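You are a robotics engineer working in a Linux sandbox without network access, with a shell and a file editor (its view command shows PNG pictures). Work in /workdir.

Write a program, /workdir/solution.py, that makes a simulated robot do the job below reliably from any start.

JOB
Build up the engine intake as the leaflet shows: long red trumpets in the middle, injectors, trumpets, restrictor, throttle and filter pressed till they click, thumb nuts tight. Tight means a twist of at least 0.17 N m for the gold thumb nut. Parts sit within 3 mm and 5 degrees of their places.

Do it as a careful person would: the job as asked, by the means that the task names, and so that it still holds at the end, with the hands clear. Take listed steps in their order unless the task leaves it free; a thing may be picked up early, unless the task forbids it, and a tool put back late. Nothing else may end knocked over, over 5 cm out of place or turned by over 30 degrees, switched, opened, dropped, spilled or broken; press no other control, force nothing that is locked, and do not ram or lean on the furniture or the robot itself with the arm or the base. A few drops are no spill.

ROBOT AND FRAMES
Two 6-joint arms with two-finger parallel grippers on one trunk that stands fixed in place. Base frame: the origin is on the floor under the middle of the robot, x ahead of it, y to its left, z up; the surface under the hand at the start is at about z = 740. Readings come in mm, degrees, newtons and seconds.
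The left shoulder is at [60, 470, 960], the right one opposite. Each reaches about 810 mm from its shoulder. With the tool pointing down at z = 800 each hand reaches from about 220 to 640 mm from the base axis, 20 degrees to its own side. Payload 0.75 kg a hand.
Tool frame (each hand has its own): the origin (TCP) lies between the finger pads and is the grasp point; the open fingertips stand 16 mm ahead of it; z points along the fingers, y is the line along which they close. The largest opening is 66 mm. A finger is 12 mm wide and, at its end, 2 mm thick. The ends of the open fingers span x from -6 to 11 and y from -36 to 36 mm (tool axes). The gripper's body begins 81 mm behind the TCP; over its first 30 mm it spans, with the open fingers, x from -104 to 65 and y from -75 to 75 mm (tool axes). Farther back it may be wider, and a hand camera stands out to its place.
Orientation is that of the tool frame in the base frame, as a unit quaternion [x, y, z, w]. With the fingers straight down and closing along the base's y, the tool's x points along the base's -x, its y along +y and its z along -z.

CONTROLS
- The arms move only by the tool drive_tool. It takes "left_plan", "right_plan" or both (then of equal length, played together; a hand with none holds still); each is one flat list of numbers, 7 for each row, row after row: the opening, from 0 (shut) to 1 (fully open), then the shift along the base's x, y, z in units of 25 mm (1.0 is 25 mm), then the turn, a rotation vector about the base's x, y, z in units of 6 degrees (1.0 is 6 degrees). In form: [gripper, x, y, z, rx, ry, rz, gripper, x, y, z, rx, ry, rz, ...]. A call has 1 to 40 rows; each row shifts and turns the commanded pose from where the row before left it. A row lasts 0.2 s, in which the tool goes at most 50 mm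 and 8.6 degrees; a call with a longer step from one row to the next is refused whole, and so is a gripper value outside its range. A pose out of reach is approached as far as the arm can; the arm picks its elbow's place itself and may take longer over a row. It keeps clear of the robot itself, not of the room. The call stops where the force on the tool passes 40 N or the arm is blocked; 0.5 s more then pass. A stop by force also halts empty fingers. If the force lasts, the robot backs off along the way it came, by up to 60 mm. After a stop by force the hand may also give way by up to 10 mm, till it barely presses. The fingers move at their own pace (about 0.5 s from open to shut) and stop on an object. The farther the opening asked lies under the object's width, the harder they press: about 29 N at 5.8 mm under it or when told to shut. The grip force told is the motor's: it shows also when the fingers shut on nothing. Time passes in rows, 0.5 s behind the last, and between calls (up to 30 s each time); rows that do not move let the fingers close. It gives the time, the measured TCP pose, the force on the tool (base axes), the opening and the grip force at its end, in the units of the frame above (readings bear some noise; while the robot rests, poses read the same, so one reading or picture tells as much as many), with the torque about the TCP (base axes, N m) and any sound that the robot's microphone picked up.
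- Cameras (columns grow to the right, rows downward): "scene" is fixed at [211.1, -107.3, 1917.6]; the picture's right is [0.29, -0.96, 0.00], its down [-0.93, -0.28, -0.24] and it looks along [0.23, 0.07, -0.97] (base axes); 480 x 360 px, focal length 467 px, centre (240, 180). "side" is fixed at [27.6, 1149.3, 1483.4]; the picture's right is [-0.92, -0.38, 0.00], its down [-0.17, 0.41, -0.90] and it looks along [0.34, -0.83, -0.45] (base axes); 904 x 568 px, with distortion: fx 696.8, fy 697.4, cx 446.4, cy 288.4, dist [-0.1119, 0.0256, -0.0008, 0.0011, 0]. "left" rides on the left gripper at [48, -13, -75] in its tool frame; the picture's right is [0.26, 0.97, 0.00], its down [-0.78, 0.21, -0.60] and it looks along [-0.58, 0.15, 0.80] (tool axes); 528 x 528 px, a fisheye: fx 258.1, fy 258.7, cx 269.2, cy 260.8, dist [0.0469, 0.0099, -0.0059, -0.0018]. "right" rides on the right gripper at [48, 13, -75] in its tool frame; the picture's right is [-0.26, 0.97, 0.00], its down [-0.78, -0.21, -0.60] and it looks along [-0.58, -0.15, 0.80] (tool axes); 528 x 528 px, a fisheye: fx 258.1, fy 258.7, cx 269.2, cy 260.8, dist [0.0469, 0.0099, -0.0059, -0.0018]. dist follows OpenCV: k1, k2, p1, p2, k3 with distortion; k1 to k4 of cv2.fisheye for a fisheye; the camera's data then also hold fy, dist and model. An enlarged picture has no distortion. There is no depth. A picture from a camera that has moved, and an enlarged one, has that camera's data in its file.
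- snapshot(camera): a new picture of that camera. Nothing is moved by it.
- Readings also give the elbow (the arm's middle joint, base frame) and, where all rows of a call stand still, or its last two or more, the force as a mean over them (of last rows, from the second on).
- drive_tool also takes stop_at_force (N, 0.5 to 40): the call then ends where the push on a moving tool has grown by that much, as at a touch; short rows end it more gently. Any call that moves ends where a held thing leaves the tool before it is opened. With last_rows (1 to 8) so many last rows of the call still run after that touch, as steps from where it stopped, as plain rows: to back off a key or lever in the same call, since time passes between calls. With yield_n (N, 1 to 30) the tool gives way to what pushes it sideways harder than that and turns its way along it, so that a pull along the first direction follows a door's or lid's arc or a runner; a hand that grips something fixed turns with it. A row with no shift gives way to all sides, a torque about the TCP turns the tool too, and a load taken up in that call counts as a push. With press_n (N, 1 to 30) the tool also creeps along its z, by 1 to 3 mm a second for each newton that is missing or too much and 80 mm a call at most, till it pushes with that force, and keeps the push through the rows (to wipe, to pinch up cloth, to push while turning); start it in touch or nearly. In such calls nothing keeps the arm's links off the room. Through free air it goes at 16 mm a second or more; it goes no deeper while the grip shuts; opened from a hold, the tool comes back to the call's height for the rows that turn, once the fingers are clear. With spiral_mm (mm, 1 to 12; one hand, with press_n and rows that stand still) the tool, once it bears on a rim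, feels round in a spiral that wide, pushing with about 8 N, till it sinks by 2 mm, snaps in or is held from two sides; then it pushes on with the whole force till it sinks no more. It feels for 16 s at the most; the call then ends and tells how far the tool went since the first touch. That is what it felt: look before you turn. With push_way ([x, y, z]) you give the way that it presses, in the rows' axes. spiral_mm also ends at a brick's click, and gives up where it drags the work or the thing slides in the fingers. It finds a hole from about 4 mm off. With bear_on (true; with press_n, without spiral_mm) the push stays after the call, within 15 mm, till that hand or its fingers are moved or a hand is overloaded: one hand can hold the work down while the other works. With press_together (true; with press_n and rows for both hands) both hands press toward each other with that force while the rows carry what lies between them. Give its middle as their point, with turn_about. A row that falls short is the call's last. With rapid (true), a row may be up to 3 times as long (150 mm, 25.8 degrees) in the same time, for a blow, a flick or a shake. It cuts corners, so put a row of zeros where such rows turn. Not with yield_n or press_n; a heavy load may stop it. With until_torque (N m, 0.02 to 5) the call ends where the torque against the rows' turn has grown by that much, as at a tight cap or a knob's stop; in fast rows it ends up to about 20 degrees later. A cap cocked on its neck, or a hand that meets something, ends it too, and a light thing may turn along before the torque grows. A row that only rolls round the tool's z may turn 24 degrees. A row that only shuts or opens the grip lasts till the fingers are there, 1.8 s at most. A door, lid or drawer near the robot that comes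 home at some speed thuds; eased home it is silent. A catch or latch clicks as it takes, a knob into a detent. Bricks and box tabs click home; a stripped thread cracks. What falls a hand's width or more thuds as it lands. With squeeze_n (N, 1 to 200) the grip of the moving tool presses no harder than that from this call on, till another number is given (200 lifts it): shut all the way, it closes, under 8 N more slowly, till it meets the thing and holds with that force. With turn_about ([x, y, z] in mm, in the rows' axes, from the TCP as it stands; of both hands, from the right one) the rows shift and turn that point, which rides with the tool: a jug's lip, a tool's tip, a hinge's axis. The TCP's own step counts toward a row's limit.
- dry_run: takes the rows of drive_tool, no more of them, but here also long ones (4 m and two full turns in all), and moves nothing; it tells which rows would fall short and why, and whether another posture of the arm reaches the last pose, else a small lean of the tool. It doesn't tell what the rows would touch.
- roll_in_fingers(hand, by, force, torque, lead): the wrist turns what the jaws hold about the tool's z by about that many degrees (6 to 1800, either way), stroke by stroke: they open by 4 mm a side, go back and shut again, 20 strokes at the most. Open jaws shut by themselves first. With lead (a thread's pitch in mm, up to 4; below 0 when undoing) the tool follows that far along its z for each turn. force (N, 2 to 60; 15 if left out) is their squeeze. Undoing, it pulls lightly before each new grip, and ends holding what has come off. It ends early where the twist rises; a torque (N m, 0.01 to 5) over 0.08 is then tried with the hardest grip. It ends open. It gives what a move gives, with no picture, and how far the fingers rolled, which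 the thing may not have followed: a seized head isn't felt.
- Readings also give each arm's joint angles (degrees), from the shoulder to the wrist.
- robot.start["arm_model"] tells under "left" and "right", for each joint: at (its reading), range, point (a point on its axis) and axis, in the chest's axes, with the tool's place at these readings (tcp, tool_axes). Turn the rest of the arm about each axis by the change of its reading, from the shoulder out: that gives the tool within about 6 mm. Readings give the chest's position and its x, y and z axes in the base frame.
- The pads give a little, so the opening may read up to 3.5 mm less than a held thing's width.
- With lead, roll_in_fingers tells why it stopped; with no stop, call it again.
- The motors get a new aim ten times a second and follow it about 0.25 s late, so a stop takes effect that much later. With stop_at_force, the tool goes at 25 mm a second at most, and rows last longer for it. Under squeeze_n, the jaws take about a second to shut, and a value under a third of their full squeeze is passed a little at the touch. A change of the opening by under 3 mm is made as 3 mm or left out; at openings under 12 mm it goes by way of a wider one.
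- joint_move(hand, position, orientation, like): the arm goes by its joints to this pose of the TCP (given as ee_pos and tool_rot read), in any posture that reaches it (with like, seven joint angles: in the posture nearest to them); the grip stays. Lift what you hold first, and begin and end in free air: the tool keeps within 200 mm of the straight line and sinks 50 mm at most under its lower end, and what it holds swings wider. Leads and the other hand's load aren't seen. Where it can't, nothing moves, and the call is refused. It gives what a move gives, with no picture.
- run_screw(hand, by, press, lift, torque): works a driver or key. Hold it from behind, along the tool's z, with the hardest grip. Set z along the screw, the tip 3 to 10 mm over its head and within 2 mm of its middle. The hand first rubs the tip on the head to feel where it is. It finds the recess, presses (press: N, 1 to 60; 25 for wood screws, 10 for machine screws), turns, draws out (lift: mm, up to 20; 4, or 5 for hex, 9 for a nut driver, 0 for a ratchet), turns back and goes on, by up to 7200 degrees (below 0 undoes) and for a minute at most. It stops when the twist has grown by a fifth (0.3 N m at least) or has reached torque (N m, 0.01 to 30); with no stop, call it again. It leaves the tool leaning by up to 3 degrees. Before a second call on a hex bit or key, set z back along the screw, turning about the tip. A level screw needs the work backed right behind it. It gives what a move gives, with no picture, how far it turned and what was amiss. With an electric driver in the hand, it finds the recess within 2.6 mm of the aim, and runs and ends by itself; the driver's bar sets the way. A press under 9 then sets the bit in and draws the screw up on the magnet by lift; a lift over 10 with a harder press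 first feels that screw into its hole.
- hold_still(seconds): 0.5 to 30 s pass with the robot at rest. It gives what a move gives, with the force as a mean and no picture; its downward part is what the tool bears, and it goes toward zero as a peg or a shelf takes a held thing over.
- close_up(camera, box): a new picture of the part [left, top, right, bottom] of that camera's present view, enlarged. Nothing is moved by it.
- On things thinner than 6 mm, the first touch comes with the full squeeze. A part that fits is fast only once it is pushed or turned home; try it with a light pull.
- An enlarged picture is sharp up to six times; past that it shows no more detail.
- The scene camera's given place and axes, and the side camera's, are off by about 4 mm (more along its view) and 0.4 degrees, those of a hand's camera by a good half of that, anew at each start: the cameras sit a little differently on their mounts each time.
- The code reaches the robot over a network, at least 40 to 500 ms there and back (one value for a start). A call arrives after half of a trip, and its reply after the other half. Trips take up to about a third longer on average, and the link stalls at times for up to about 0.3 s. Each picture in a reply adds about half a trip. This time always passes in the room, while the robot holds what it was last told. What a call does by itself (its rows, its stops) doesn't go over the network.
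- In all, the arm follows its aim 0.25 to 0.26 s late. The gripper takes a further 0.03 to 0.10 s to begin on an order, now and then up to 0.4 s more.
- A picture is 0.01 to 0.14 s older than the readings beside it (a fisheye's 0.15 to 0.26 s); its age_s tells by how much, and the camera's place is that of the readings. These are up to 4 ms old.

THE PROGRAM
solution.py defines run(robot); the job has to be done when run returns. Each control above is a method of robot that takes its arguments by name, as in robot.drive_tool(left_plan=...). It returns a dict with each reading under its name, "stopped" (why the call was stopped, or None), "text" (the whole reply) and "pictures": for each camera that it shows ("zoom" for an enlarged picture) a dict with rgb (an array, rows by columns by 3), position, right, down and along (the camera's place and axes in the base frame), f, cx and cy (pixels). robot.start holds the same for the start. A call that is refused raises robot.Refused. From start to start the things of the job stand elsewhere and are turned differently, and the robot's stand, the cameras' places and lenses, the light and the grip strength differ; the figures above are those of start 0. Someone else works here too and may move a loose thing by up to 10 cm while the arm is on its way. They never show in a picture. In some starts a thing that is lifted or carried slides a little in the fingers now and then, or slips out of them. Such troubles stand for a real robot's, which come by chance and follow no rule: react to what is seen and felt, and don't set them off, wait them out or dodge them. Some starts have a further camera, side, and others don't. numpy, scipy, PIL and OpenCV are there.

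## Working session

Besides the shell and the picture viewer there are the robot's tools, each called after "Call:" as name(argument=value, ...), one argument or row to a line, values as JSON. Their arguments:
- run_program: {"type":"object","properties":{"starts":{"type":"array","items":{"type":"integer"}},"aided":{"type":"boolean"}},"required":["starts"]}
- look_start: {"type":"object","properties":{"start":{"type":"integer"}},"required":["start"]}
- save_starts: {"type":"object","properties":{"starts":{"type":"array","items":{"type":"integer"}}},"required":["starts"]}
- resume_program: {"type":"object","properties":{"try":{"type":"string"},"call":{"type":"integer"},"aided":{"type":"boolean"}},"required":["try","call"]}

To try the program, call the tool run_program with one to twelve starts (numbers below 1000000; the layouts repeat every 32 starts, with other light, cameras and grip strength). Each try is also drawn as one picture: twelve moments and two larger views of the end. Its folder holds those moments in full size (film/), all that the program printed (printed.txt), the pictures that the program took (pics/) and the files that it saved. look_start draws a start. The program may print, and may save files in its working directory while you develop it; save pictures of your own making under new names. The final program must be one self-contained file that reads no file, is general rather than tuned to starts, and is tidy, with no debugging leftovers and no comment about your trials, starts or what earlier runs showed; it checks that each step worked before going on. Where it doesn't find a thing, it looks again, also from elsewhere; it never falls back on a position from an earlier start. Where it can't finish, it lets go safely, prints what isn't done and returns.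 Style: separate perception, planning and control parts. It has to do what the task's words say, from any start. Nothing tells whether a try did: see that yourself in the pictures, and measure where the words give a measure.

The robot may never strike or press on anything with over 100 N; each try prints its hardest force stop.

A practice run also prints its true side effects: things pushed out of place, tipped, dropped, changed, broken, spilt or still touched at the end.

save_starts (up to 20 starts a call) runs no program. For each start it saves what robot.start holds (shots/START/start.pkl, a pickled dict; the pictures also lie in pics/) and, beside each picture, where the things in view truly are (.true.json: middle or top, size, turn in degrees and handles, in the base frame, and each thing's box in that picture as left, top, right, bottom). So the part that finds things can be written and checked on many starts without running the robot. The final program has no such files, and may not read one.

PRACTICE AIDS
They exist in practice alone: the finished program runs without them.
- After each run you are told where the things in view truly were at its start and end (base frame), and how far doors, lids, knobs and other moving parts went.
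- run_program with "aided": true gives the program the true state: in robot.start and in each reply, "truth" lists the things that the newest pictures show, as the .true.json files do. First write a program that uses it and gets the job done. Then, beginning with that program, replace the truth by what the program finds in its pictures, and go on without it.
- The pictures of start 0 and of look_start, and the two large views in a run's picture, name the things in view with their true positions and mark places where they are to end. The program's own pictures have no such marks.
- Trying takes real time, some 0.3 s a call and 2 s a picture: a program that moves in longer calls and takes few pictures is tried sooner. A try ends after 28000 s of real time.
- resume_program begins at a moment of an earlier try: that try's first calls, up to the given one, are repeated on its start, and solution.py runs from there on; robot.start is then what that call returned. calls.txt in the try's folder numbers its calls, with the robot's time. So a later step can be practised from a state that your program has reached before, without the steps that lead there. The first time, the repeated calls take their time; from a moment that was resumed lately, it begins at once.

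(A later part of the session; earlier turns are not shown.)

```bash
cd /workdir && cat src/cc_robot.py src/d_vision.py src/e_survey.py
```

```text
# ======================================================================================
# The robot's build
# ======================================================================================
UPPER_ARM, ELBOW_OFFSET, FOREARM, WRIST_TO_TCP = 305.94, 11.31 * DEG, 300.0, 199.7
FULL_OPENING = 66.0
PINCH = np.array([2.0, 0.0, 10.0])   # the point between the fingertips that holds a thing
TIP = np.array([7.5, 0.0, 15.5])     # the point between the fingertips that presses on a thing


def tool_pose(q):
    """The tool's pose, seen from the shoulder, at the six joint angles."""
    waist = rot_z(q[0])
    forearm = waist @ rot_y(q[1] + q[2])
    R = forearm @ rot_z(q[3]) @ rot_y(q[4]) @ rot_z(q[5])
    return pose(R, (waist @ rot_y(q[1] + ELBOW_OFFSET))[:, 2] * UPPER_ARM + forearm[:, 2] * FOREARM + R[:, 2] * WRIST_TO_TCP)


def joint_angles(T):
    """The joint angles for a tool pose seen from the shoulder; the arm is straight if that is too far."""
    wrist = T[:3, 3] - T[:3, 2] * WRIST_TO_TCP
    bend = np.arccos(np.clip((wrist @ wrist - UPPER_ARM ** 2 - FOREARM ** 2) / (2 * UPPER_ARM * FOREARM), -1, 1))
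    waist = np.arctan2(wrist[1], wrist[0])
    pitch = np.arctan2(np.hypot(*wrist[:2]), wrist[2]) - np.arctan2(FOREARM * np.sin(bend), UPPER_ARM + FOREARM * np.cos(bend))
    M = (rot_z(waist) @ rot_y(pitch + bend)).T @ T[:3, :3]
    return np.array([waist, pitch - ELBOW_OFFSET, bend + ELBOW_OFFSET, np.arctan2(M[1, 2], M[0, 2]),
                     np.arccos(np.clip(M[2, 2], -1, 1)), np.arctan2(M[2, 1], -M[2, 0])])


def hand_pose(point, heading, lean, spot=PINCH):
    """The pose of a tool that has its spot at a point and its jaws level, and leans by `lean` from
    straight down so that the fingers point toward `heading`."""
    R = rot_z(heading) @ rot_y(np.pi - lean)
    return pose(R, point - R @ spot)


def heading_of(T):
    return np.arctan2(-T[0, 1], T[1, 1])


def lean_of(T):
    return np.arctan2(-T[2, 0], -T[2, 2])


def finger_section(back):
    """A finger's extent in x, and in y from its pad, `back` mm behind its tip."""
    return (np.interp(back, (0, 68, 88), (-3.5, -29, -21)), np.interp(back, (0, 68, 88), (7.5, 27, 21)),
            0.1 * back, min(2 + 0.5 * back, 28))


def fingers(T, opening):
    """The two fingers of a tool at T as a body."""
    corners = np.array([(x, y + opening / 2, 16.0 - back) for back in (0, 52, 68, 88)
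                        for x in finger_section(back)[:2] for y in finger_section(back)[2:]])
    return Body([Hull(corners), Hull(corners * (1, -1, 1))], T)


def hand_balls(opening, camera):
    """Balls (x, y, z, radius) in the tool frame that cover the hand."""
    balls = []
    for back in (1, 3, 5.5, 8.5, 12, 16, 21, 27, 34, 42, 52, 64, 78):
        x0, x1, y0, y1 = finger_section(back)
        r = (y1 - y0) / 2
        for x in np.linspace(x0 + 0.8 * r, x1 - 0.8 * r, 5):
            balls += [(x, side * (opening / 2 + y0 + r), 16 - back, r) for side in (-1, 1)]
    balls += [(x, y, -87, 16) for x in (-8, 8) for y in np.linspace(-64, 64, 11)]
    balls += [(x, 0, z, 30) for x, z in ((-12, -115), (-5, -145), (0, -175), (0, -205))]
    balls += [(x, y, z, 17) for x, z in ((-50, -122), (-72, -120), (-95, -110), (-98, -122)) for y in (-9, 9)]
    return np.array(balls + [(*(camera + (4.6, 0, -6.4)), 14), (32, camera[1], -85, 8)])
# ======================================================================================
# Perception: pictures and the fitting of shapes to their edges
# ======================================================================================
class View:
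    """A picture with its lens; T is the camera's pose."""

    def __init__(self, rgb, T, focal, centre, fisheye=None):
        self.rgb, self.T, self.fisheye = rgb, T, fisheye
        self.focal, self.centre = np.array(focal, float), np.array(centre, float)
        self.size = np.array(rgb.shape[1::-1])
        self._slopes, self._fields = None, {}

    @classmethod
    def of(cls, picture):
        """The view of a picture as the robot gives it."""
        axes = Rotation.from_matrix(np.c_[picture["right"], picture["down"], picture["along"]]).as_matrix()
        fisheye = np.array(picture["dist"]) if picture.get("model") == "fisheye" else None
        centre = np.array([picture["cx"], picture["cy"]]) - (0.5 if fisheye is None else 0.0)
        return cls(picture["rgb"], pose(axes, picture["position"]), (picture["f"], picture.get("fy", picture["f"])), centre, fisheye)

    def shrunk(self, factor):
        size = np.round(self.size * factor).astype(int)
        scale = size / self.size
        return View(cv2.resize(self.rgb, tuple(size), interpolation=cv2.INTER_AREA), self.T, self.focal * scale,
                    (self.centre + 0.5) * scale - 0.5, self.fisheye)

    def matrix(self):
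        return np.array([[self.focal[0], 0, self.centre[0]], [0, self.focal[1], self.centre[1]], [0, 0, 1]])

    def pixels(self, P):
        """Where points in the camera's frame show."""
        if self.fisheye is None:
            return P[..., :2] / np.maximum(P[..., 2:], 1e-3) * self.focal + self.centre
        r = length(P[..., :2]) + 1e-9
        angle = np.minimum(np.arctan2(r, P[..., 2]), 1.4)
        bent = angle * np.polyval(np.r_[self.fisheye[::-1], 1], angle ** 2)
        return P[..., :2] * (bent / r)[..., None] * self.focal + self.centre

    def project(self, points):
        return self.pixels(apply(inv(self.T), points))

    def contains(self, uv, margin=5):
        inside = ((uv > margin) & (uv < self.size - 1 - margin)).all(-1)
        if self.fisheye is not None:
            inside &= length((uv - self.centre) / self.focal) < 1.11
        return inside

    def slopes(self):
        """The gradient of the light along u and along v, and the gain that makes it a contrast."""
        if self._slopes is None:
            light = cv2.GaussianBlur(((self.rgb.astype(np.float32) + 6) / 128) ** 2.2, (0, 0), 0.8)
            level = cv2.GaussianBlur(light.mean(2), (0, 0), 3.0)[..., None]
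            grey = light.mean(2, keepdims=True)
            light = grey + 1.4 * (light - grey)
            self._slopes = [cv2.Scharr(light, cv2.CV_32F, 1 - k, k) / 32 for k in (0, 1)] + [58 * level ** -0.7]
        return self._slopes

    def field(self, blur):
        """Edge strength (0 to 1) times exp(2i * the direction of the edge's normal)."""
        if 0 not in self._fields:
            du, dv, gain = self.slopes()
            du, dv = du * gain, dv * gain
            uu, vv, uv = (du * du).mean(2), (dv * dv).mean(2), (du * dv).mean(2)
            self._fields[0] = np.dstack([uu - vv, 2 * uv]) / (uu + vv + EDGE_CONTRAST ** 2)[..., None]
        if blur not in self._fields:
            self._fields[blur] = cv2.GaussianBlur(self._fields[0], (0, 0), blur)
        return self._fields[blur].view(np.complex64)[..., 0]


EDGE_CONTRAST = 3.0
SIGHT_STEPS = np.r_[0.8, 1.6, np.arange(2.5, 30, 1.6), np.arange(30, 200, 3.0)]


def unhidden(points, eye, bodies):
    """Which points can be seen from the eye."""
    rays = eye - points
    far = length(rays)
    way = points[:, None] + (rays / far[:, None])[:, None] * np.minimum(SIGHT_STEPS, far[:, None] - 5)[..., None]
    seen = np.ones(len(points), bool)
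    for body in bodies:
        if seen.any():
            seen[seen] = body.distance(way[seen], 0.0).min(1) > -0.25
    return seen


class Fit:
    """A shape fitted to a picture. T is its pose, support the share of its edges that lie on
    edges of the picture, and info the inverse covariance of T in the frame of the search."""

    def __init__(self, T, support=0.0, count=0, info=np.zeros((6, 6)), twist=np.zeros(6)):
        self.T, self.support, self.count, self.info, self.twist = T, support, count, info, twist


class EdgeFitter:
    """Finds the pose of solids near a guess. The pose may differ from the guess by a twist in
    the frame `pivot`, with the standard deviations `sigma`."""

    def __init__(self, view, solids, guess, sigma, pivot=None, hiders=(), riders=(), step=None, keep=None):
        self.view, self.solids, self.guess, self.sigma = view, solids, guess, np.maximum(sigma, 1e-6)
        self.pivot = guess if pivot is None else pivot
        self.hiders, self.riders, self.keep = list(hiders), riders, keep
        self.step = step or 3.5 * length(view.T[:3, 3] - guess[:3, 3]) / view.focal[0]

    def pose_at(self, twist):
        return self.pivot @ nudge(twist) @ inv(self.pivot) @ self.guess

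    def sample(self, twist):
        """Picks the edge points that show at this twist; tells whether there are enough."""
        T, eye = self.pose_at(twist), self.view.T[:3, 3]
        found = [e for solid in self.solids for e in solid.edges(apply(inv(T), eye), self.step)]
        points, tangents = (np.vstack(part) for part in zip(*found))
        world = apply(T, points)
        shown = self.view.contains(self.view.project(world))
        if self.keep is not None:
            shown &= self.keep(world)
        carried = [Body(body.solids, T @ inv(self.guess) @ body.T) for body in self.riders]
        shown[shown] = unhidden(world[shown], eye, self.hiders + [Body(self.solids, T)] + carried)
        self.points, self.tangents = points[shown], tangents[shown]
        return len(self.points) >= 8

    def image(self, twist):
        """The pixels of the edge points, their normals, and the pixels' change per sigma."""
        to_camera = inv(self.view.T)
        local = apply(inv(self.pivot) @ self.guess, self.points)
        at = lambda t, P: self.view.pixels(apply(to_camera @ self.pivot @ nudge(t), P))
        uv = at(twist, local)
        along = at(twist, local + 0.1 * self.tangents @ (inv(self.pivot) @ self.guess)[:3, :3].T) - uv
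        normals = np.c_[along[:, 1], -along[:, 0]] / (length(along)[:, None] + 1e-9)
        change = np.stack([(at(twist + 1e-3 * s, local) - uv) * 1e3 for s in np.diag(self.sigma)], -1)
        return uv, normals, change

    def candidates(self, twist, reach, blur, count):
        """The best-scoring twists on a grid; reach is in pixels, or None for the whole prior."""
        uv, normals, change = self.image(twist)
        thin = np.linspace(0, len(uv) - 1, min(len(uv), 260)).astype(int)
        uv, normals, change = uv[thin], normals[thin], change[thin]
        across = np.einsum("nk,nkj->nj", normals, change)
        ways = np.linalg.svd(across, full_matrices=False)[2]
        gains = ((across @ ways.T) ** 4).mean(0) ** 0.25
        spans = 2.6 * gains if reach is None else np.minimum(2.6 * gains, reach)
        while np.prod(2 * np.floor(spans / (1.4 * blur) + 0.4) + 1) > 16000:
            blur = round(blur * 1.25, 1)
        ticks = [np.arange(-n, n + 1) * 1.4 * blur / g for n, g in zip(np.floor(spans / (1.4 * blur) + 0.4), gains + 1e-9)]
        grid = np.stack(np.meshgrid(*ticks), -1).reshape(-1, 6) @ ways
        grid = grid[length(grid + twist / self.sigma) < max(3.4, length(twist / self.sigma) + 0.1)]
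        u, v = (np.clip((uv[:, k] + 0.5 + grid @ change[:, k].T).astype(int), 0, self.view.size[k] - 1) for k in (0, 1))
        turn = ((normals[:, 0] - 1j * normals[:, 1]) ** 2).astype(np.complex64)
        score = (self.view.field(blur)[v, u] @ turn).real / len(uv)
        score *= np.exp(-0.012 * ((grid + twist / self.sigma) ** 2).sum(1))
        best = []
        for _ in range(count):
            k = score.argmax()
            if np.isfinite(score[k]):
                best.append(twist + grid[k] * self.sigma)
                score[length((grid - grid[k]) @ ways.T * gains) < 2.5 * blur] = -np.inf
        return best, blur

    def offsets(self, uv, normals, window):
        """For each point the distance along its normal to the likeliest edge, and its weight."""
        t = np.arange(-2.5 * window - 1, 2.5 * window + 1.01, 0.5)
        where = (uv[:, None] + t[:, None] * normals[:, None]).astype(np.float32)
        du, dv, gain = (cv2.remap(s, where, None, cv2.INTER_CUBIC) for s in self.view.slopes())
        across = length(du * normals[:, None, :1] + dv * normals[:, None, 1:]) / np.sqrt(3)
        along = length(du * normals[:, None, 1:] - dv * normals[:, None, :1]) / np.sqrt(3)
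        middle = across[:, 1:-1]
        peak = (middle >= across[:, :-2]) & (middle > across[:, 2:]) & (middle > 1.8 * along[:, 1:-1])
        contrast = np.abs(middle * gain[:, 1:-1])
        strength = peak * contrast ** 2 / (contrast ** 2 + EDGE_CONTRAST ** 2)
        k = (strength * contrast ** 0.3 * np.exp(-0.5 * (t[1:-1] / window) ** 2)).argmax(1)
        rows = np.arange(len(uv))
        a, b, c = (across[rows, k + j] for j in range(3))
        return t[k + 1] + 0.25 * np.clip((a - c) / np.minimum(a - 2 * b + c, -1e-6), -1, 1), strength[rows, k]

    def polish(self, twist, windows):
        for window in windows:
            uv, normals, change = self.image(twist)
            gap, strength = self.offsets(uv, normals, window)
            J = np.einsum("nk,nkj->nj", normals, change)
            now, move = twist / self.sigma, np.zeros(6)
            for _ in range(3):
                miss = gap - J @ move
                weight = strength / (1 + (miss / (0.6 * window)) ** 2) ** 2
                weight *= min(0.5, 120 / len(uv)) / window ** 2
                info = J.T @ (weight[:, None] * J)
                move = np.linalg.solve(info + np.eye(6), J.T @ (weight * gap) - now)
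            twist = twist + move * self.sigma
        support = np.mean(strength * np.exp(-0.5 * (miss / 0.8) ** 2))
        return Fit(self.pose_at(twist), support, len(uv), info / np.outer(self.sigma, self.sigma), twist)

    def run(self, tries=4):
        if not self.sample(np.zeros(6)):
            return Fit(self.guess)
        merit = lambda fit: fit.support * np.exp(-0.012 * length(fit.twist / self.sigma) ** 2)
        starts, first_blur = self.candidates(np.zeros(6), None, 1.5, tries)
        fits = []
        for twist in starts:
            blur = first_blur
            if not self.sample(twist):
                continue
            while blur > 1.5:
                (twist,), blur = self.candidates(twist, 1.3 * blur, max(1.5, round(blur / 2, 1)), 1)
            fits.append(self.polish(twist, (2.0, 1.5, 1.0)))
        if not fits or not self.sample(max(fits, key=merit).twist):
            return Fit(self.guess)
        best = self.polish(max(fits, key=merit).twist, (1.0,))
        if tries > 1:
            _, ways = np.linalg.eigh(best.info * np.outer(self.sigma, self.sigma))
            across = np.einsum("nk,nkj->nj", *self.image(best.twist)[1:])
            for way in ways.T:
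                size = 4.0 / (np.abs(across @ way).max() + 1e-9)
                for step in (-size, size) if size < 2.5 else ():
                    best = max(best, self.polish(best.twist + step * way * self.sigma, (2.0, 1.5, 1.0)), key=merit)
        return self.polish(best.twist, (1.0, 0.8)) if self.sample(best.twist) else Fit(self.guess)


def best_turn(view, thing, hiders):
    """The pose of a thing with a round body, turned about its axis to where its other solids fit best."""
    body, *details = thing.solids
    scores = []
    for turn in np.arange(-180, 180, 4) * DEG:
        fitter = EdgeFitter(view, details, thing.T @ upright(0, 0, 0, turn), np.zeros(6), hiders=[Body([body], thing.T), *hiders], step=1.0)
        if fitter.sample(np.zeros(6)):
            uv, normals, _ = fitter.image(np.zeros(6))
            u, v = np.round(uv).astype(int).T
            scores.append(((view.field(1.5)[v, u] @ (normals[:, 0] - 1j * normals[:, 1]) ** 2).real / np.sqrt(len(uv)), turn))
    return thing.T @ upright(0, 0, 0, max(scores, default=(0, 0))[1])


# ======================================================================================
# Perception: the table as the scene camera shows it
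# ======================================================================================
WORK_AREA = np.array([[200.0, -600.0], [820.0, 600.0]])
LOOKING_DOWN = np.array([[0.0, -1.0, 0.0], [-1.0, 0.0, 0.0], [0.0, 0.0, -1.0]])


def painted(rgb, paint):
    """Which pixels have a hue in the given range and at least the given saturation."""
    hue, saturation, _ = cv2.split(cv2.cvtColor(rgb.astype(np.float32) / 255, cv2.COLOR_RGB2HSV))
    return ((hue - paint[0]) % 360 <= paint[1] - paint[0]) & (saturation >= paint[2])


def plan_view(tiles, mm_per_pixel=0.8):
    """Joins enlarged pictures of one camera into a picture that looks straight down."""
    T = pose(LOOKING_DOWN, tiles[0].T[:3, 3])
    focal = (T[2, 3] - TABLE_Z) / mm_per_pixel
    spanned = apply(inv(T), [(*corner, TABLE_Z + z) for corner in WORK_AREA for z in (0, 80)])
    spanned = spanned[:, :2] / spanned[:, 2:] * focal
    width, height = np.ptp(spanned, axis=0).astype(int) // 2 * 2
    view = View(np.zeros((height, width, 3), np.uint8), T, (focal, focal), -spanned.min(0))
    for tile in tiles:
        warp = tile.matrix() @ tile.T[:3, :3].T @ LOOKING_DOWN @ np.linalg.inv(view.matrix())
        warped = lambda image, how: cv2.warpPerspective(image, warp, (width, height), flags=how | cv2.WARP_INVERSE_MAP)
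        inside = warped(np.pad(np.ones(tile.size[::-1] - 4, np.uint8), 2), cv2.INTER_NEAREST) > 0
        view.rgb[inside] = warped(tile.rgb, cv2.INTER_CUBIC)[inside]
    return view


class Survey:
    """Finds things that stand on the table in a picture that looks straight down."""

    def __init__(self, view):
        self.view = view
        self.field = view.field(2.0)[::2, ::2]
        self.colours = cv2.GaussianBlur(view.rgb, (0, 0), 0.8)[::2, ::2]
        red, green, blue = cv2.split(cv2.GaussianBlur(view.rgb, (0, 0), 1.2).astype(np.float32) + 1)
        greenness = (2 * green - red - blue) / (red + green + blue)
        self.greenness = greenness / np.median(greenness[green > 1])
        top = cv2.morphologyEx(np.uint8(self.greenness[::2, ::2] > 0.6), cv2.MORPH_OPEN, np.ones((9, 9), np.uint8))
        outline = max(cv2.findContours(top, cv2.RETR_EXTERNAL, cv2.CHAIN_APPROX_SIMPLE)[0], key=cv2.contourArea)
        self.table = cv2.fillConvexPoly(np.zeros_like(top), cv2.convexHull(outline), 1)

    def on_table(self, cell, height=0.0):
        """The point at a height above the table that shows in a cell."""
        ray = LOOKING_DOWN @ np.r_[(2 * np.array(cell) - self.view.centre) / self.view.focal, 1]
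        return self.view.T[:3, 3] + ray * (self.view.T[2, 3] - TABLE_Z - height)

    def table_top(self):
        corners = np.array([self.on_table(cell)[:2] for cell in cv2.convexHull(cv2.findNonZero(self.table))[:, 0]])
        return Slab(corners[ConvexHull(corners).vertices], -1000, 3000)

    def clear_of(self, bodies):
        """Which cells show the table and none of the bodies."""
        clear = self.table.copy()
        for body in bodies:
            for corners in body.corners():
                cv2.fillConvexPoly(clear, cv2.convexHull((self.view.project(corners) / 2).astype(np.int32)), 0)
        return clear

    def stencil(self, kind, yaw):
        """The edges of the kind's face, as they would show in the field, and the area within them."""
        below = upright(*self.view.T[:2, 3], TABLE_Z, yaw)
        points, tangents = (np.vstack(a) for a in zip(*[e for s in kind.solids for e in s.edges(1000 * UP, 1.4)]))
        level = np.abs(points[:, 2] - kind.face) < 1
        cells = np.round((self.view.project(apply(below, points[level])) - self.view.centre) / 2).astype(int)
        along = tangents[level] @ below[:3, :3].T @ LOOKING_DOWN
        half = np.abs(cells).max(0)
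        edges, area = np.zeros(2 * half[::-1] + 1, np.complex64), np.zeros(2 * half[::-1] + 1, np.float32)
        np.add.at(edges, tuple((cells + half).T[::-1]), (along[:, 1] - 1j * along[:, 0]) ** 2 / len(cells))
        cv2.fillConvexPoly(area, cv2.convexHull((cells + half).astype(np.int32)), 1)
        return edges, area / area.sum()

    def guesses(self, kind, known, most):
        """The poses at which the kind's face fits best."""
        slide = lambda image, stencil: cv2.filter2D(np.float32(image), -1, np.float32(stencil), borderType=cv2.BORDER_CONSTANT)
        yaws = np.arange(-90, 90, 3) * DEG if kind.period == np.pi else np.arange(-8, 9, 2) * DEG if kind is JIG else [0.0]
        colour = None if kind.paint is None else painted(self.colours, kind.paint)
        scores = []
        for yaw in yaws:
            edges, area = self.stencil(kind, yaw)
            score = slide(self.field.real, edges.real) + slide(self.field.imag, edges.imag)
            scores.append(score if colour is None else score * np.minimum(slide(colour, area) * 3, 1))
        score, turn = np.max(scores, 0) * self.clear_of(known), np.argmax(scores, 0)
        for _ in range(most):
            row, column = np.unravel_index(score.argmax(), score.shape)
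            if score[row, column] < 0.08:
                break
            yield upright(*self.on_table((column, row), kind.face)[:2], TABLE_Z, yaws[turn[row, column]])
            cv2.circle(score, (int(column), int(row)), int(kind.high[0]), 0, -1)

    def find(self, kind, known, count):
        """Up to `count` things of a kind that are not among the known ones."""
        sigma = spread((2, 2, 0.5), (0, 0, 1.5 if kind.high[1] > 100 else 0))
        fits = [EdgeFitter(self.view, kind.solids, guess, sigma, hiders=known).run(1)
                for guess in self.guesses(kind, known, count + 3)]
        fits.sort(key=lambda fit: -fit.support)
        found = [Thing(kind, fit.T) for fit in fits[:count] if fit.support > 0.3]
        return [Thing(kind, best_turn(self.view, thing, [])) for thing in found] if kind is THROTTLE else found

    def paint_share(self, thing, radius, height):
        """How much of a disc about a thing's axis shows in the thing's colour."""
        points = np.vstack([ring_samples(0, 0, height, share * radius, 1.0)[0] for share in (0.5, 0.75, 1.0)])
        u, v = np.clip(self.view.project(apply(thing.T, points)) + 0.5, 0, self.view.size - 1).astype(int).T
        return painted(self.view.rgb[v, u][None], thing.kind.paint).mean()

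    def find_injectors(self, rack):
        slots = [Thing(INJECTOR, rack.T @ pose(p=(0, y, RACK_FLOOR_Z))) for y in RACK_SLOTS_Y]
        return [injector for injector in slots if self.paint_share(injector, 8, 32) > 0.1]

    def find_leaflet(self, jig):
        """The leaflet is fitted to the border of the green table top, so that its print doesn't count."""
        grey = np.clip((self.greenness - 0.45) * 400, 0, 120) + 60
        view = View(np.dstack([grey] * 3).astype(np.uint8), self.view.T, self.view.focal, self.view.centre)
        shown = lambda points: (points[:, 0] < WORK_AREA[1, 0] - 10) & (points[:, 2] < TABLE_Z + 150)
        fit = EdgeFitter(view, LEAFLET.solids, jig.T @ pose(p=(150, 0, 0)), spread((35, 35, 0.5), (0, 0, 7)), keep=shown).run(6)
        return Thing(LEAFLET, fit.T)
```

```bash
cd /workdir && cat src/f_plan.py
```

```text
# ======================================================================================
# Planning
# ======================================================================================
LONGEST_REACH = 582.0
LEANS, FAN = np.arange(10, 56, 5) * DEG, np.arange(-90, 91, 10) * DEG
PICK_LIFT, RELAY_COST = 40.0, 6.0
EASY_ELBOW, LOOSE_TOP = 60 * DEG, TABLE_Z + 78
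JOINT_RANGE = np.array([[-100, -60, 36, -115, 16, -165], [100, 67, 150, 115, 120, 165]]) * DEG


class Grip:
    """How a kind is held: the height of the pinch on it, its width there, the headings of the tool in its
    frame (any if None), its weight, the squeeze, and the push that it gets in this grip (N)."""

    spot = PINCH

    def __init__(self, height, width, headings=None, weight=0.4, squeeze=200, push=0, slack=12.0):
        self.height, self.width = height, width
        self.weight, self.squeeze, self.push = weight, squeeze, push
        self.headings = None if headings is None else np.array(headings) * DEG
        self.opening = min(width + slack, FULL_OPENING)


class Press(Grip):
    """How the fingertips bear on a kind that clicks: at which height and how far apart. To reach a shoulder
    they pass the neck above it with some slack."""

    spot = TIP

    def __init__(self, height, width, headings=None, slack=0.0):
        super().__init__(height, width, headings, slack=slack)


ALL_ROUND = range(-180, 180, 10)
GRIPS = {
    INJECTOR: Grip(33, 16, (-6, 0, 6), push=20),
    PILLAR: Grip(40, 18),
    RAIL: Grip(12, 22, (-90, 90), 1.3),
    NUT: Grip(11.5, 22.5, weight=0.1),
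    SHORT: Grip(31, 52),
    LONG: Grip(45, 52),
    COVER: Grip(74.5, 46, ALL_ROUND, 3.3),
    RESTRICTOR: Grip(55, 43.5),
    THROTTLE: Grip(38.4, 35.8, ALL_ROUND, 0.9, slack=7.5),
    FILTER: Grip(58, 48, squeeze=14),
}
PRESSES = {
    INJECTOR: Press(41, 0, (-6, 0, 6), slack=22),
    SHORT: Press(36, 44),
    LONG: Press(50, 44),
    RESTRICTOR: Press(59, 37.7),
    THROTTLE: Press(29.4, 38, slack=6),
    FILTER: Press(63, 14),
}


def ease(arm, T):
    """How far the joints stay from the ends of their useful range at a pose; negative if beyond."""
    q = arm.calibration.joints(T)
    return np.minimum(q - JOINT_RANGE[0], JOINT_RANGE[1] - q).min()


def stretch(arm, T):
    """How much straighter than is good the elbow is at a pose; there the friction shows as a large force."""
    return max(EASY_ELBOW - arm.calibration.joints(T)[2], 0)


def clearance(balls, poses, bodies, within, floor=TABLE_Z - 2):
    """For each pose, the least gap between balls that ride with it and the floor or the bodies."""
    poses = np.reshape(poses, (-1, 4, 4))
    centres = balls[:, :3] @ poses[:, :3, :3].transpose(0, 2, 1) + poses[:, None, :3, 3]
    gaps = centres[..., 2] - floor
    low, high = centres.min((0, 1)), centres.max((0, 1))
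    reach = within + balls[:, 3].max()
    for body in bodies:
        corners = np.vstack(body.corners())
        if (corners.min(0) - reach < high).all() and (corners.max(0) + reach > low).all():
            gaps = np.minimum(gaps, body.distance(centres, reach))
    return np.minimum((gaps - balls[:, 3]).min(1), within)


def has_room(arm, T, obstacles):
    """Whether the arm can take the hand, as it is now, to a pose, and the hand touches nothing there."""
    return ease(arm, T) > -4 * DEG and clearance(hand_balls(arm.opening, arm.mount[:3, 3]), T, obstacles, 6.0)[0] > 0


def load_balls(kind, in_tool):
    """Balls in the tool frame that mark the bottom and the top of a held thing."""
    grid = np.stack(np.meshgrid(*[np.linspace(a, b, int((b - a) / 14) + 2) for a, b in zip(kind.low[:2], kind.high[:2])],
                                [0, kind.height / 2]), -1).reshape(-1, 3)
    if not kind.period:
        grid[:, :2] /= np.maximum(length(grid[:, :2]) / kind.high[0], 1)[:, None]
    return np.c_[apply(in_tool, grid), np.zeros(len(grid))]


def natural_heading(arm, point):
    return np.arctan2(*(point - arm.shoulder)[1::-1])


def stance_costs(arm, point, headings, lean, grip, obstacles, lift):
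    """What it costs to pinch at a point from each heading and to rise from there by `lift`: infinite
    if it can't be done, otherwise low where the arm is at ease and the hand has room."""
    poses = [hand_pose(point, heading, lean, grip.spot) for heading in headings]
    eases = np.array([min(ease(arm, T), ease(arm, shifted(T, lift * UP))) for T in poses])
    costs = np.full(len(poses), np.inf)
    possible = np.flatnonzero(eases > 0)
    if len(possible):
        balls = hand_balls(grip.opening, arm.mount[:3, 3])
        balls[:, 3] += np.interp(-balls[:, 2], (-10, 70), (0, 4))
        column = [shifted(poses[k], rise * UP) for k in possible for rise in (0, 12, 25, 45)]
        room = clearance(balls, column, obstacles, 6.0).reshape(-1, 4).min(1)
        askew = wrap(np.asarray(headings)[possible] - natural_heading(arm, point))
        strain = np.array([max(stretch(arm, poses[k]), stretch(arm, shifted(poses[k], lift * UP))) for k in possible])
        costs[possible] = np.where(room > 0, (6 - room) ** 2 / 6 + 3 * np.exp(-eases[possible] / (6 * DEG))
                                   + (1 + grip.weight) * (strain / (14 * DEG)) ** 2
                                   + (askew / (60 * DEG)) ** 2 + ((lean - 22 * DEG) / (22 * DEG)) ** 2, np.inf)
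    return costs


def headings_for(arm, grip, T):
    return natural_heading(arm, T[:3, 3]) + FAN if grip.headings is None else yaw_of(T) + grip.headings


class Transfer:
    """How an arm takes a thing to a goal: the tool's poses at both ends, and the cost."""

    def __init__(self, cost=np.inf, arm=None, thing=None, pick=None, place=None):
        self.cost, self.arm, self.thing, self.pick, self.place = cost, arm, thing, pick, place
        self.origin = None if thing is None else thing.T
        self.goal = None if thing is None else place @ inv(pick) @ thing.T


class Planner:
    """Plans transfers among things that stand still."""

    def __init__(self, arms, things, table):
        self.arms, self.things, self.table, self.known = arms, things, table, {}

    def stances(self, arm, thing, T, lift):
        """The pinch point on a thing at T, the headings to try, and their costs for each lean."""
        key = (arm.name, thing.kind.name, T.tobytes())
            grip, obstacles = GRIPS[thing.kind], [other for other in self.things if other is not thing]
            point, headings = apply(T, (0, 0, grip.height)), headings_for(arm, grip, T)
            costs = np.array([stance_costs(arm, point, headings, lean, grip, obstacles, lift) for lean in LEANS])
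            self.known[key] = point, headings, costs

    def transfer(self, arm, thing, goal, lift, moved=None):
        """The best way for this arm to take a thing (from the pose `moved`, if given) to a goal, which
        it has to enter from `lift` above."""
        source, here, picks = self.stances(arm, thing, thing.T if moved is None else moved, PICK_LIFT)
        best = Transfer()
        if np.isinf(picks).all():
            return best
        for turn in np.arange(0, 6.2, thing.kind.period or 7):
            target, there, places = self.stances(arm, thing, goal @ upright(0, 0, 0, turn), lift)
            if thing.kind.period:
                costs = picks + places
                lean, a = np.unravel_index(costs.argmin(), costs.shape)
                b = a
            else:
                lean = (picks.min(1) + places.min(1)).argmin()
                a, b = picks[lean].argmin(), places[lean].argmin()
            cost = picks[lean, a] + places[lean, b]
            if cost < best.cost:
                best = Transfer(cost, arm, thing, hand_pose(source, here[a], LEANS[lean]), hand_pose(target, there[b], LEANS[lean]))
        return best

    def resting_places(self, thing, arms):
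        """Free poses on the table for a thing, those first that are handy for both of the arms."""
        obstacles = [other for other in self.things if other is not thing]
        foot = load_balls(thing.kind, np.eye(4))[:, :3] + 8 * UP
        places = []
        for yaw in np.arange(0, thing.kind.period or 0.1, 15 * DEG if thing.kind.period == np.pi else 45 * DEG):
            poses = np.array([upright(x, y, TABLE_Z, yaw) for x in range(260, 560, 30) for y in range(-390, 391, 30)])
            points = foot @ poses[0, :3, :3].T + poses[:, None, :3, 3]
            room = np.min([body.distance(points, 45.0).min(1) for body in obstacles], 0)
            within = -self.table.distance(points).max(1)
            handy = sum(((length(poses[:, :2, 3] - arm.shoulder[:2]) - 500) / 130) ** 4 for arm in arms)
            places += [(h + ((45 - r) / 20) ** 2, T) for h, r, w, T in zip(handy, room, within, poses) if r > 14 and w > 15]
        return [T for _, T in sorted(places, key=lambda place: place[0])]

    def relay(self, thing, goal, lift):
        """The first leg of the best way to a goal on which the thing is set down once; it bears the whole cost."""
        easiest = lambda T, rise: min(self.arms, key=lambda arm: self.stances(arm, thing, T, rise)[2].min())
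        first, second = easiest(thing.T, PICK_LIFT), easiest(goal, lift)
        best, tried = Transfer(), []
        for T in self.resting_places(thing, (first, second)):
            if len(tried) >= (3 if np.isfinite(best.cost) else 25):
                break
            if all(length(twist_of(inv(T) @ other) / spread(55, 10)) > 1 for other in tried):
                tried.append(T)
                leg = self.transfer(first, thing, T, PICK_LIFT)
                if leg.cost < best.cost:
                    leg.cost += RELAY_COST + self.transfer(second, thing, goal, lift, T).cost
                    best = min(best, leg, key=lambda t: t.cost)
        return best

    def next_move(self, candidates, goal, lift):
        """The cheapest transfer that brings one of the candidates to the goal, or on its way there."""
        cheapest = lambda transfers: min(transfers, key=lambda t: t.cost)
        direct = cheapest(self.transfer(arm, thing, goal, lift) for thing in candidates for arm in self.arms)
        if direct.cost < RELAY_COST + 3 or candidates[0].kind is INJECTOR:
            return direct
        handiest = min(candidates, key=lambda t: min(self.stances(arm, t, t.T, PICK_LIFT)[2].min() for arm in self.arms))
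        return cheapest([direct, self.relay(handiest, goal, lift)])


def polar(arm, T):
    """A pose as the wrist's distance, bearing and height from the shoulder, the heading against that
    bearing, and the lean."""
    wrist = T[:3, 3] - T[:3, 2] * WRIST_TO_TCP - arm.shoulder
    bearing = np.arctan2(wrist[1], wrist[0])
    return np.array([length(wrist[:2]), bearing, wrist[2], wrap(heading_of(T) - bearing), lean_of(T)])


def from_polar(arm, numbers):
    distance, bearing, height, heading, lean = numbers
    distance = min(distance, np.sqrt(LONGEST_REACH ** 2 - height ** 2))
    R = rot_z(bearing + heading) @ rot_y(np.pi - lean)
    return pose(R, arm.shoulder + (distance * np.cos(bearing), distance * np.sin(bearing), height) + R[:, 2] * WRIST_TO_TCP)


def unfolded(arm, numbers):
    """The pose for polar numbers, with the lean lessened as far as needed to keep the wrist bent."""
    numbers = np.array(numbers)
    while True:
        T = from_polar(arm, numbers)
        q = arm.calibration.joints(T)
        if numbers[4] < 0 or (q[4] > JOINT_RANGE[0, 4] - 2 * DEG and abs(q[3]) < JOINT_RANGE[1, 3] + 5 * DEG):
            return T
        numbers[4] -= 1 * DEG


def sweep(arm, A, B, step, turn_step):
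    """Poses from A (left out) to B on a way that swings about the shoulder."""
    a, b = polar(arm, A), polar(arm, B)
    way = [unfolded(arm, a + (b - a) * t) for t in np.linspace(0, 1, 9)]
    count = int(np.ceil(sum(max(length(Q[:3, 3] - P[:3, 3]) / step, length(rotvec(Q[:3, :3] @ P[:3, :3].T)) / turn_step)
                            for P, Q in zip(way, way[1:]))))
    return [unfolded(arm, a + (b - a) * k / count) for k in range(1, count)] + [B]


def plan_route(arm, goal, balls, obstacles):
    """The corners of a way to the goal: up, across above all that stands or may stand there, and down."""
    start, best = arm.tool, (-np.inf, None)
    raised = lambda T, z: unfolded(arm, polar(arm, shifted(T, (z - T[2, 3]) * UP)))
    at_ends = min(clearance(balls, [start, goal], obstacles, 20.0).min() - 1.0, 15.0)
    top = max(start[2, 3], goal[2, 3])
    for corners in [[goal]] + [[raised(start, z), raised(goal, z), goal] for z in np.arange(top, top + 240, 25)]:
        across, upright_leg = (15.0, LOOSE_TOP - 10), (min(at_ends, 3.0), TABLE_Z - 2)
        needs = [across] if len(corners) == 1 else [upright_leg, across, upright_leg]
        spare = min(clearance(balls, sweep(arm, A, B, 12.0, 5 * DEG), obstacles, 20.0, floor).min() - need
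                    for A, B, (need, floor) in zip([start] + corners, corners, needs))
        if spare >= 0:
            return corners
        best = max(best, (spare, corners), key=lambda entry: entry[0])
    return best[1]


def plan_press(arms, part, obstacles, tried):
    """The arm, the heading and the lean for a press on a part, unlike those that were tried."""
    grip, options = PRESSES[part.kind], []
    for arm, lean in itertools.product(arms, LEANS):
        headings = headings_for(arm, grip, part.T)
        costs = stance_costs(arm, apply(part.T, (0, 0, grip.height)), headings, lean, grip, obstacles, PICK_LIFT)
        for other, heading, slant in tried:
            costs += 2 * (other is arm) * np.exp(-(wrap(headings - heading) ** 2 + (lean - slant) ** 2) / (12 * DEG) ** 2)
        options.append((costs.min() + 2 * (arm is not part.move.arm), arm, headings[costs.argmin()], lean))
    cost, *stance = min(options, key=lambda option: option[0])
    if np.isinf(cost):
        raise Trouble(f"no hand can press on the {part.kind.name}")
    return stance


def plan_strokes(arms, nut, obstacles):
    """The arm, the lean and the first and last heading for the best strokes that screw a nut down. A stroke
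    spans an odd number of half flutes, so that a nut that has followed it looks changed."""
    grip, options = GRIPS[NUT], []
    point = apply(nut, (0, 0, grip.height))
    for arm, lean in itertools.product(arms, np.arange(0, 56, 5) * DEG):
        headings = natural_heading(arm, point) + np.arange(90, -91, -5) * DEG
        free = np.isfinite(stance_costs(arm, point, headings, lean, grip, obstacles, 14))
        strains = np.array([stretch(arm, hand_pose(point, heading, lean)) for heading in headings])
        for strain in np.arange(0, 21, 4) * DEG:
            for a, b in np.flatnonzero(np.diff(np.r_[0, free & (strains <= strain), 0])).reshape(-1, 2):
                for span in np.arange(1.5, min((headings[a] - headings[b - 1]) / FLUTE + 0.01, 7)) * FLUTE:
                    merit = np.log(span) - lean / (80 * DEG) - (strain / (16 * DEG)) ** 2
                    options.append((merit, arm, lean, (headings[a] + headings[b - 1]) / 2, span))
    if not options:
        raise Trouble("no hand can get at the nut")
    _, arm, lean, middle, span = max(options, key=lambda option: option[0])
    return arm, lean, middle + span / 2, middle - span / 2
```

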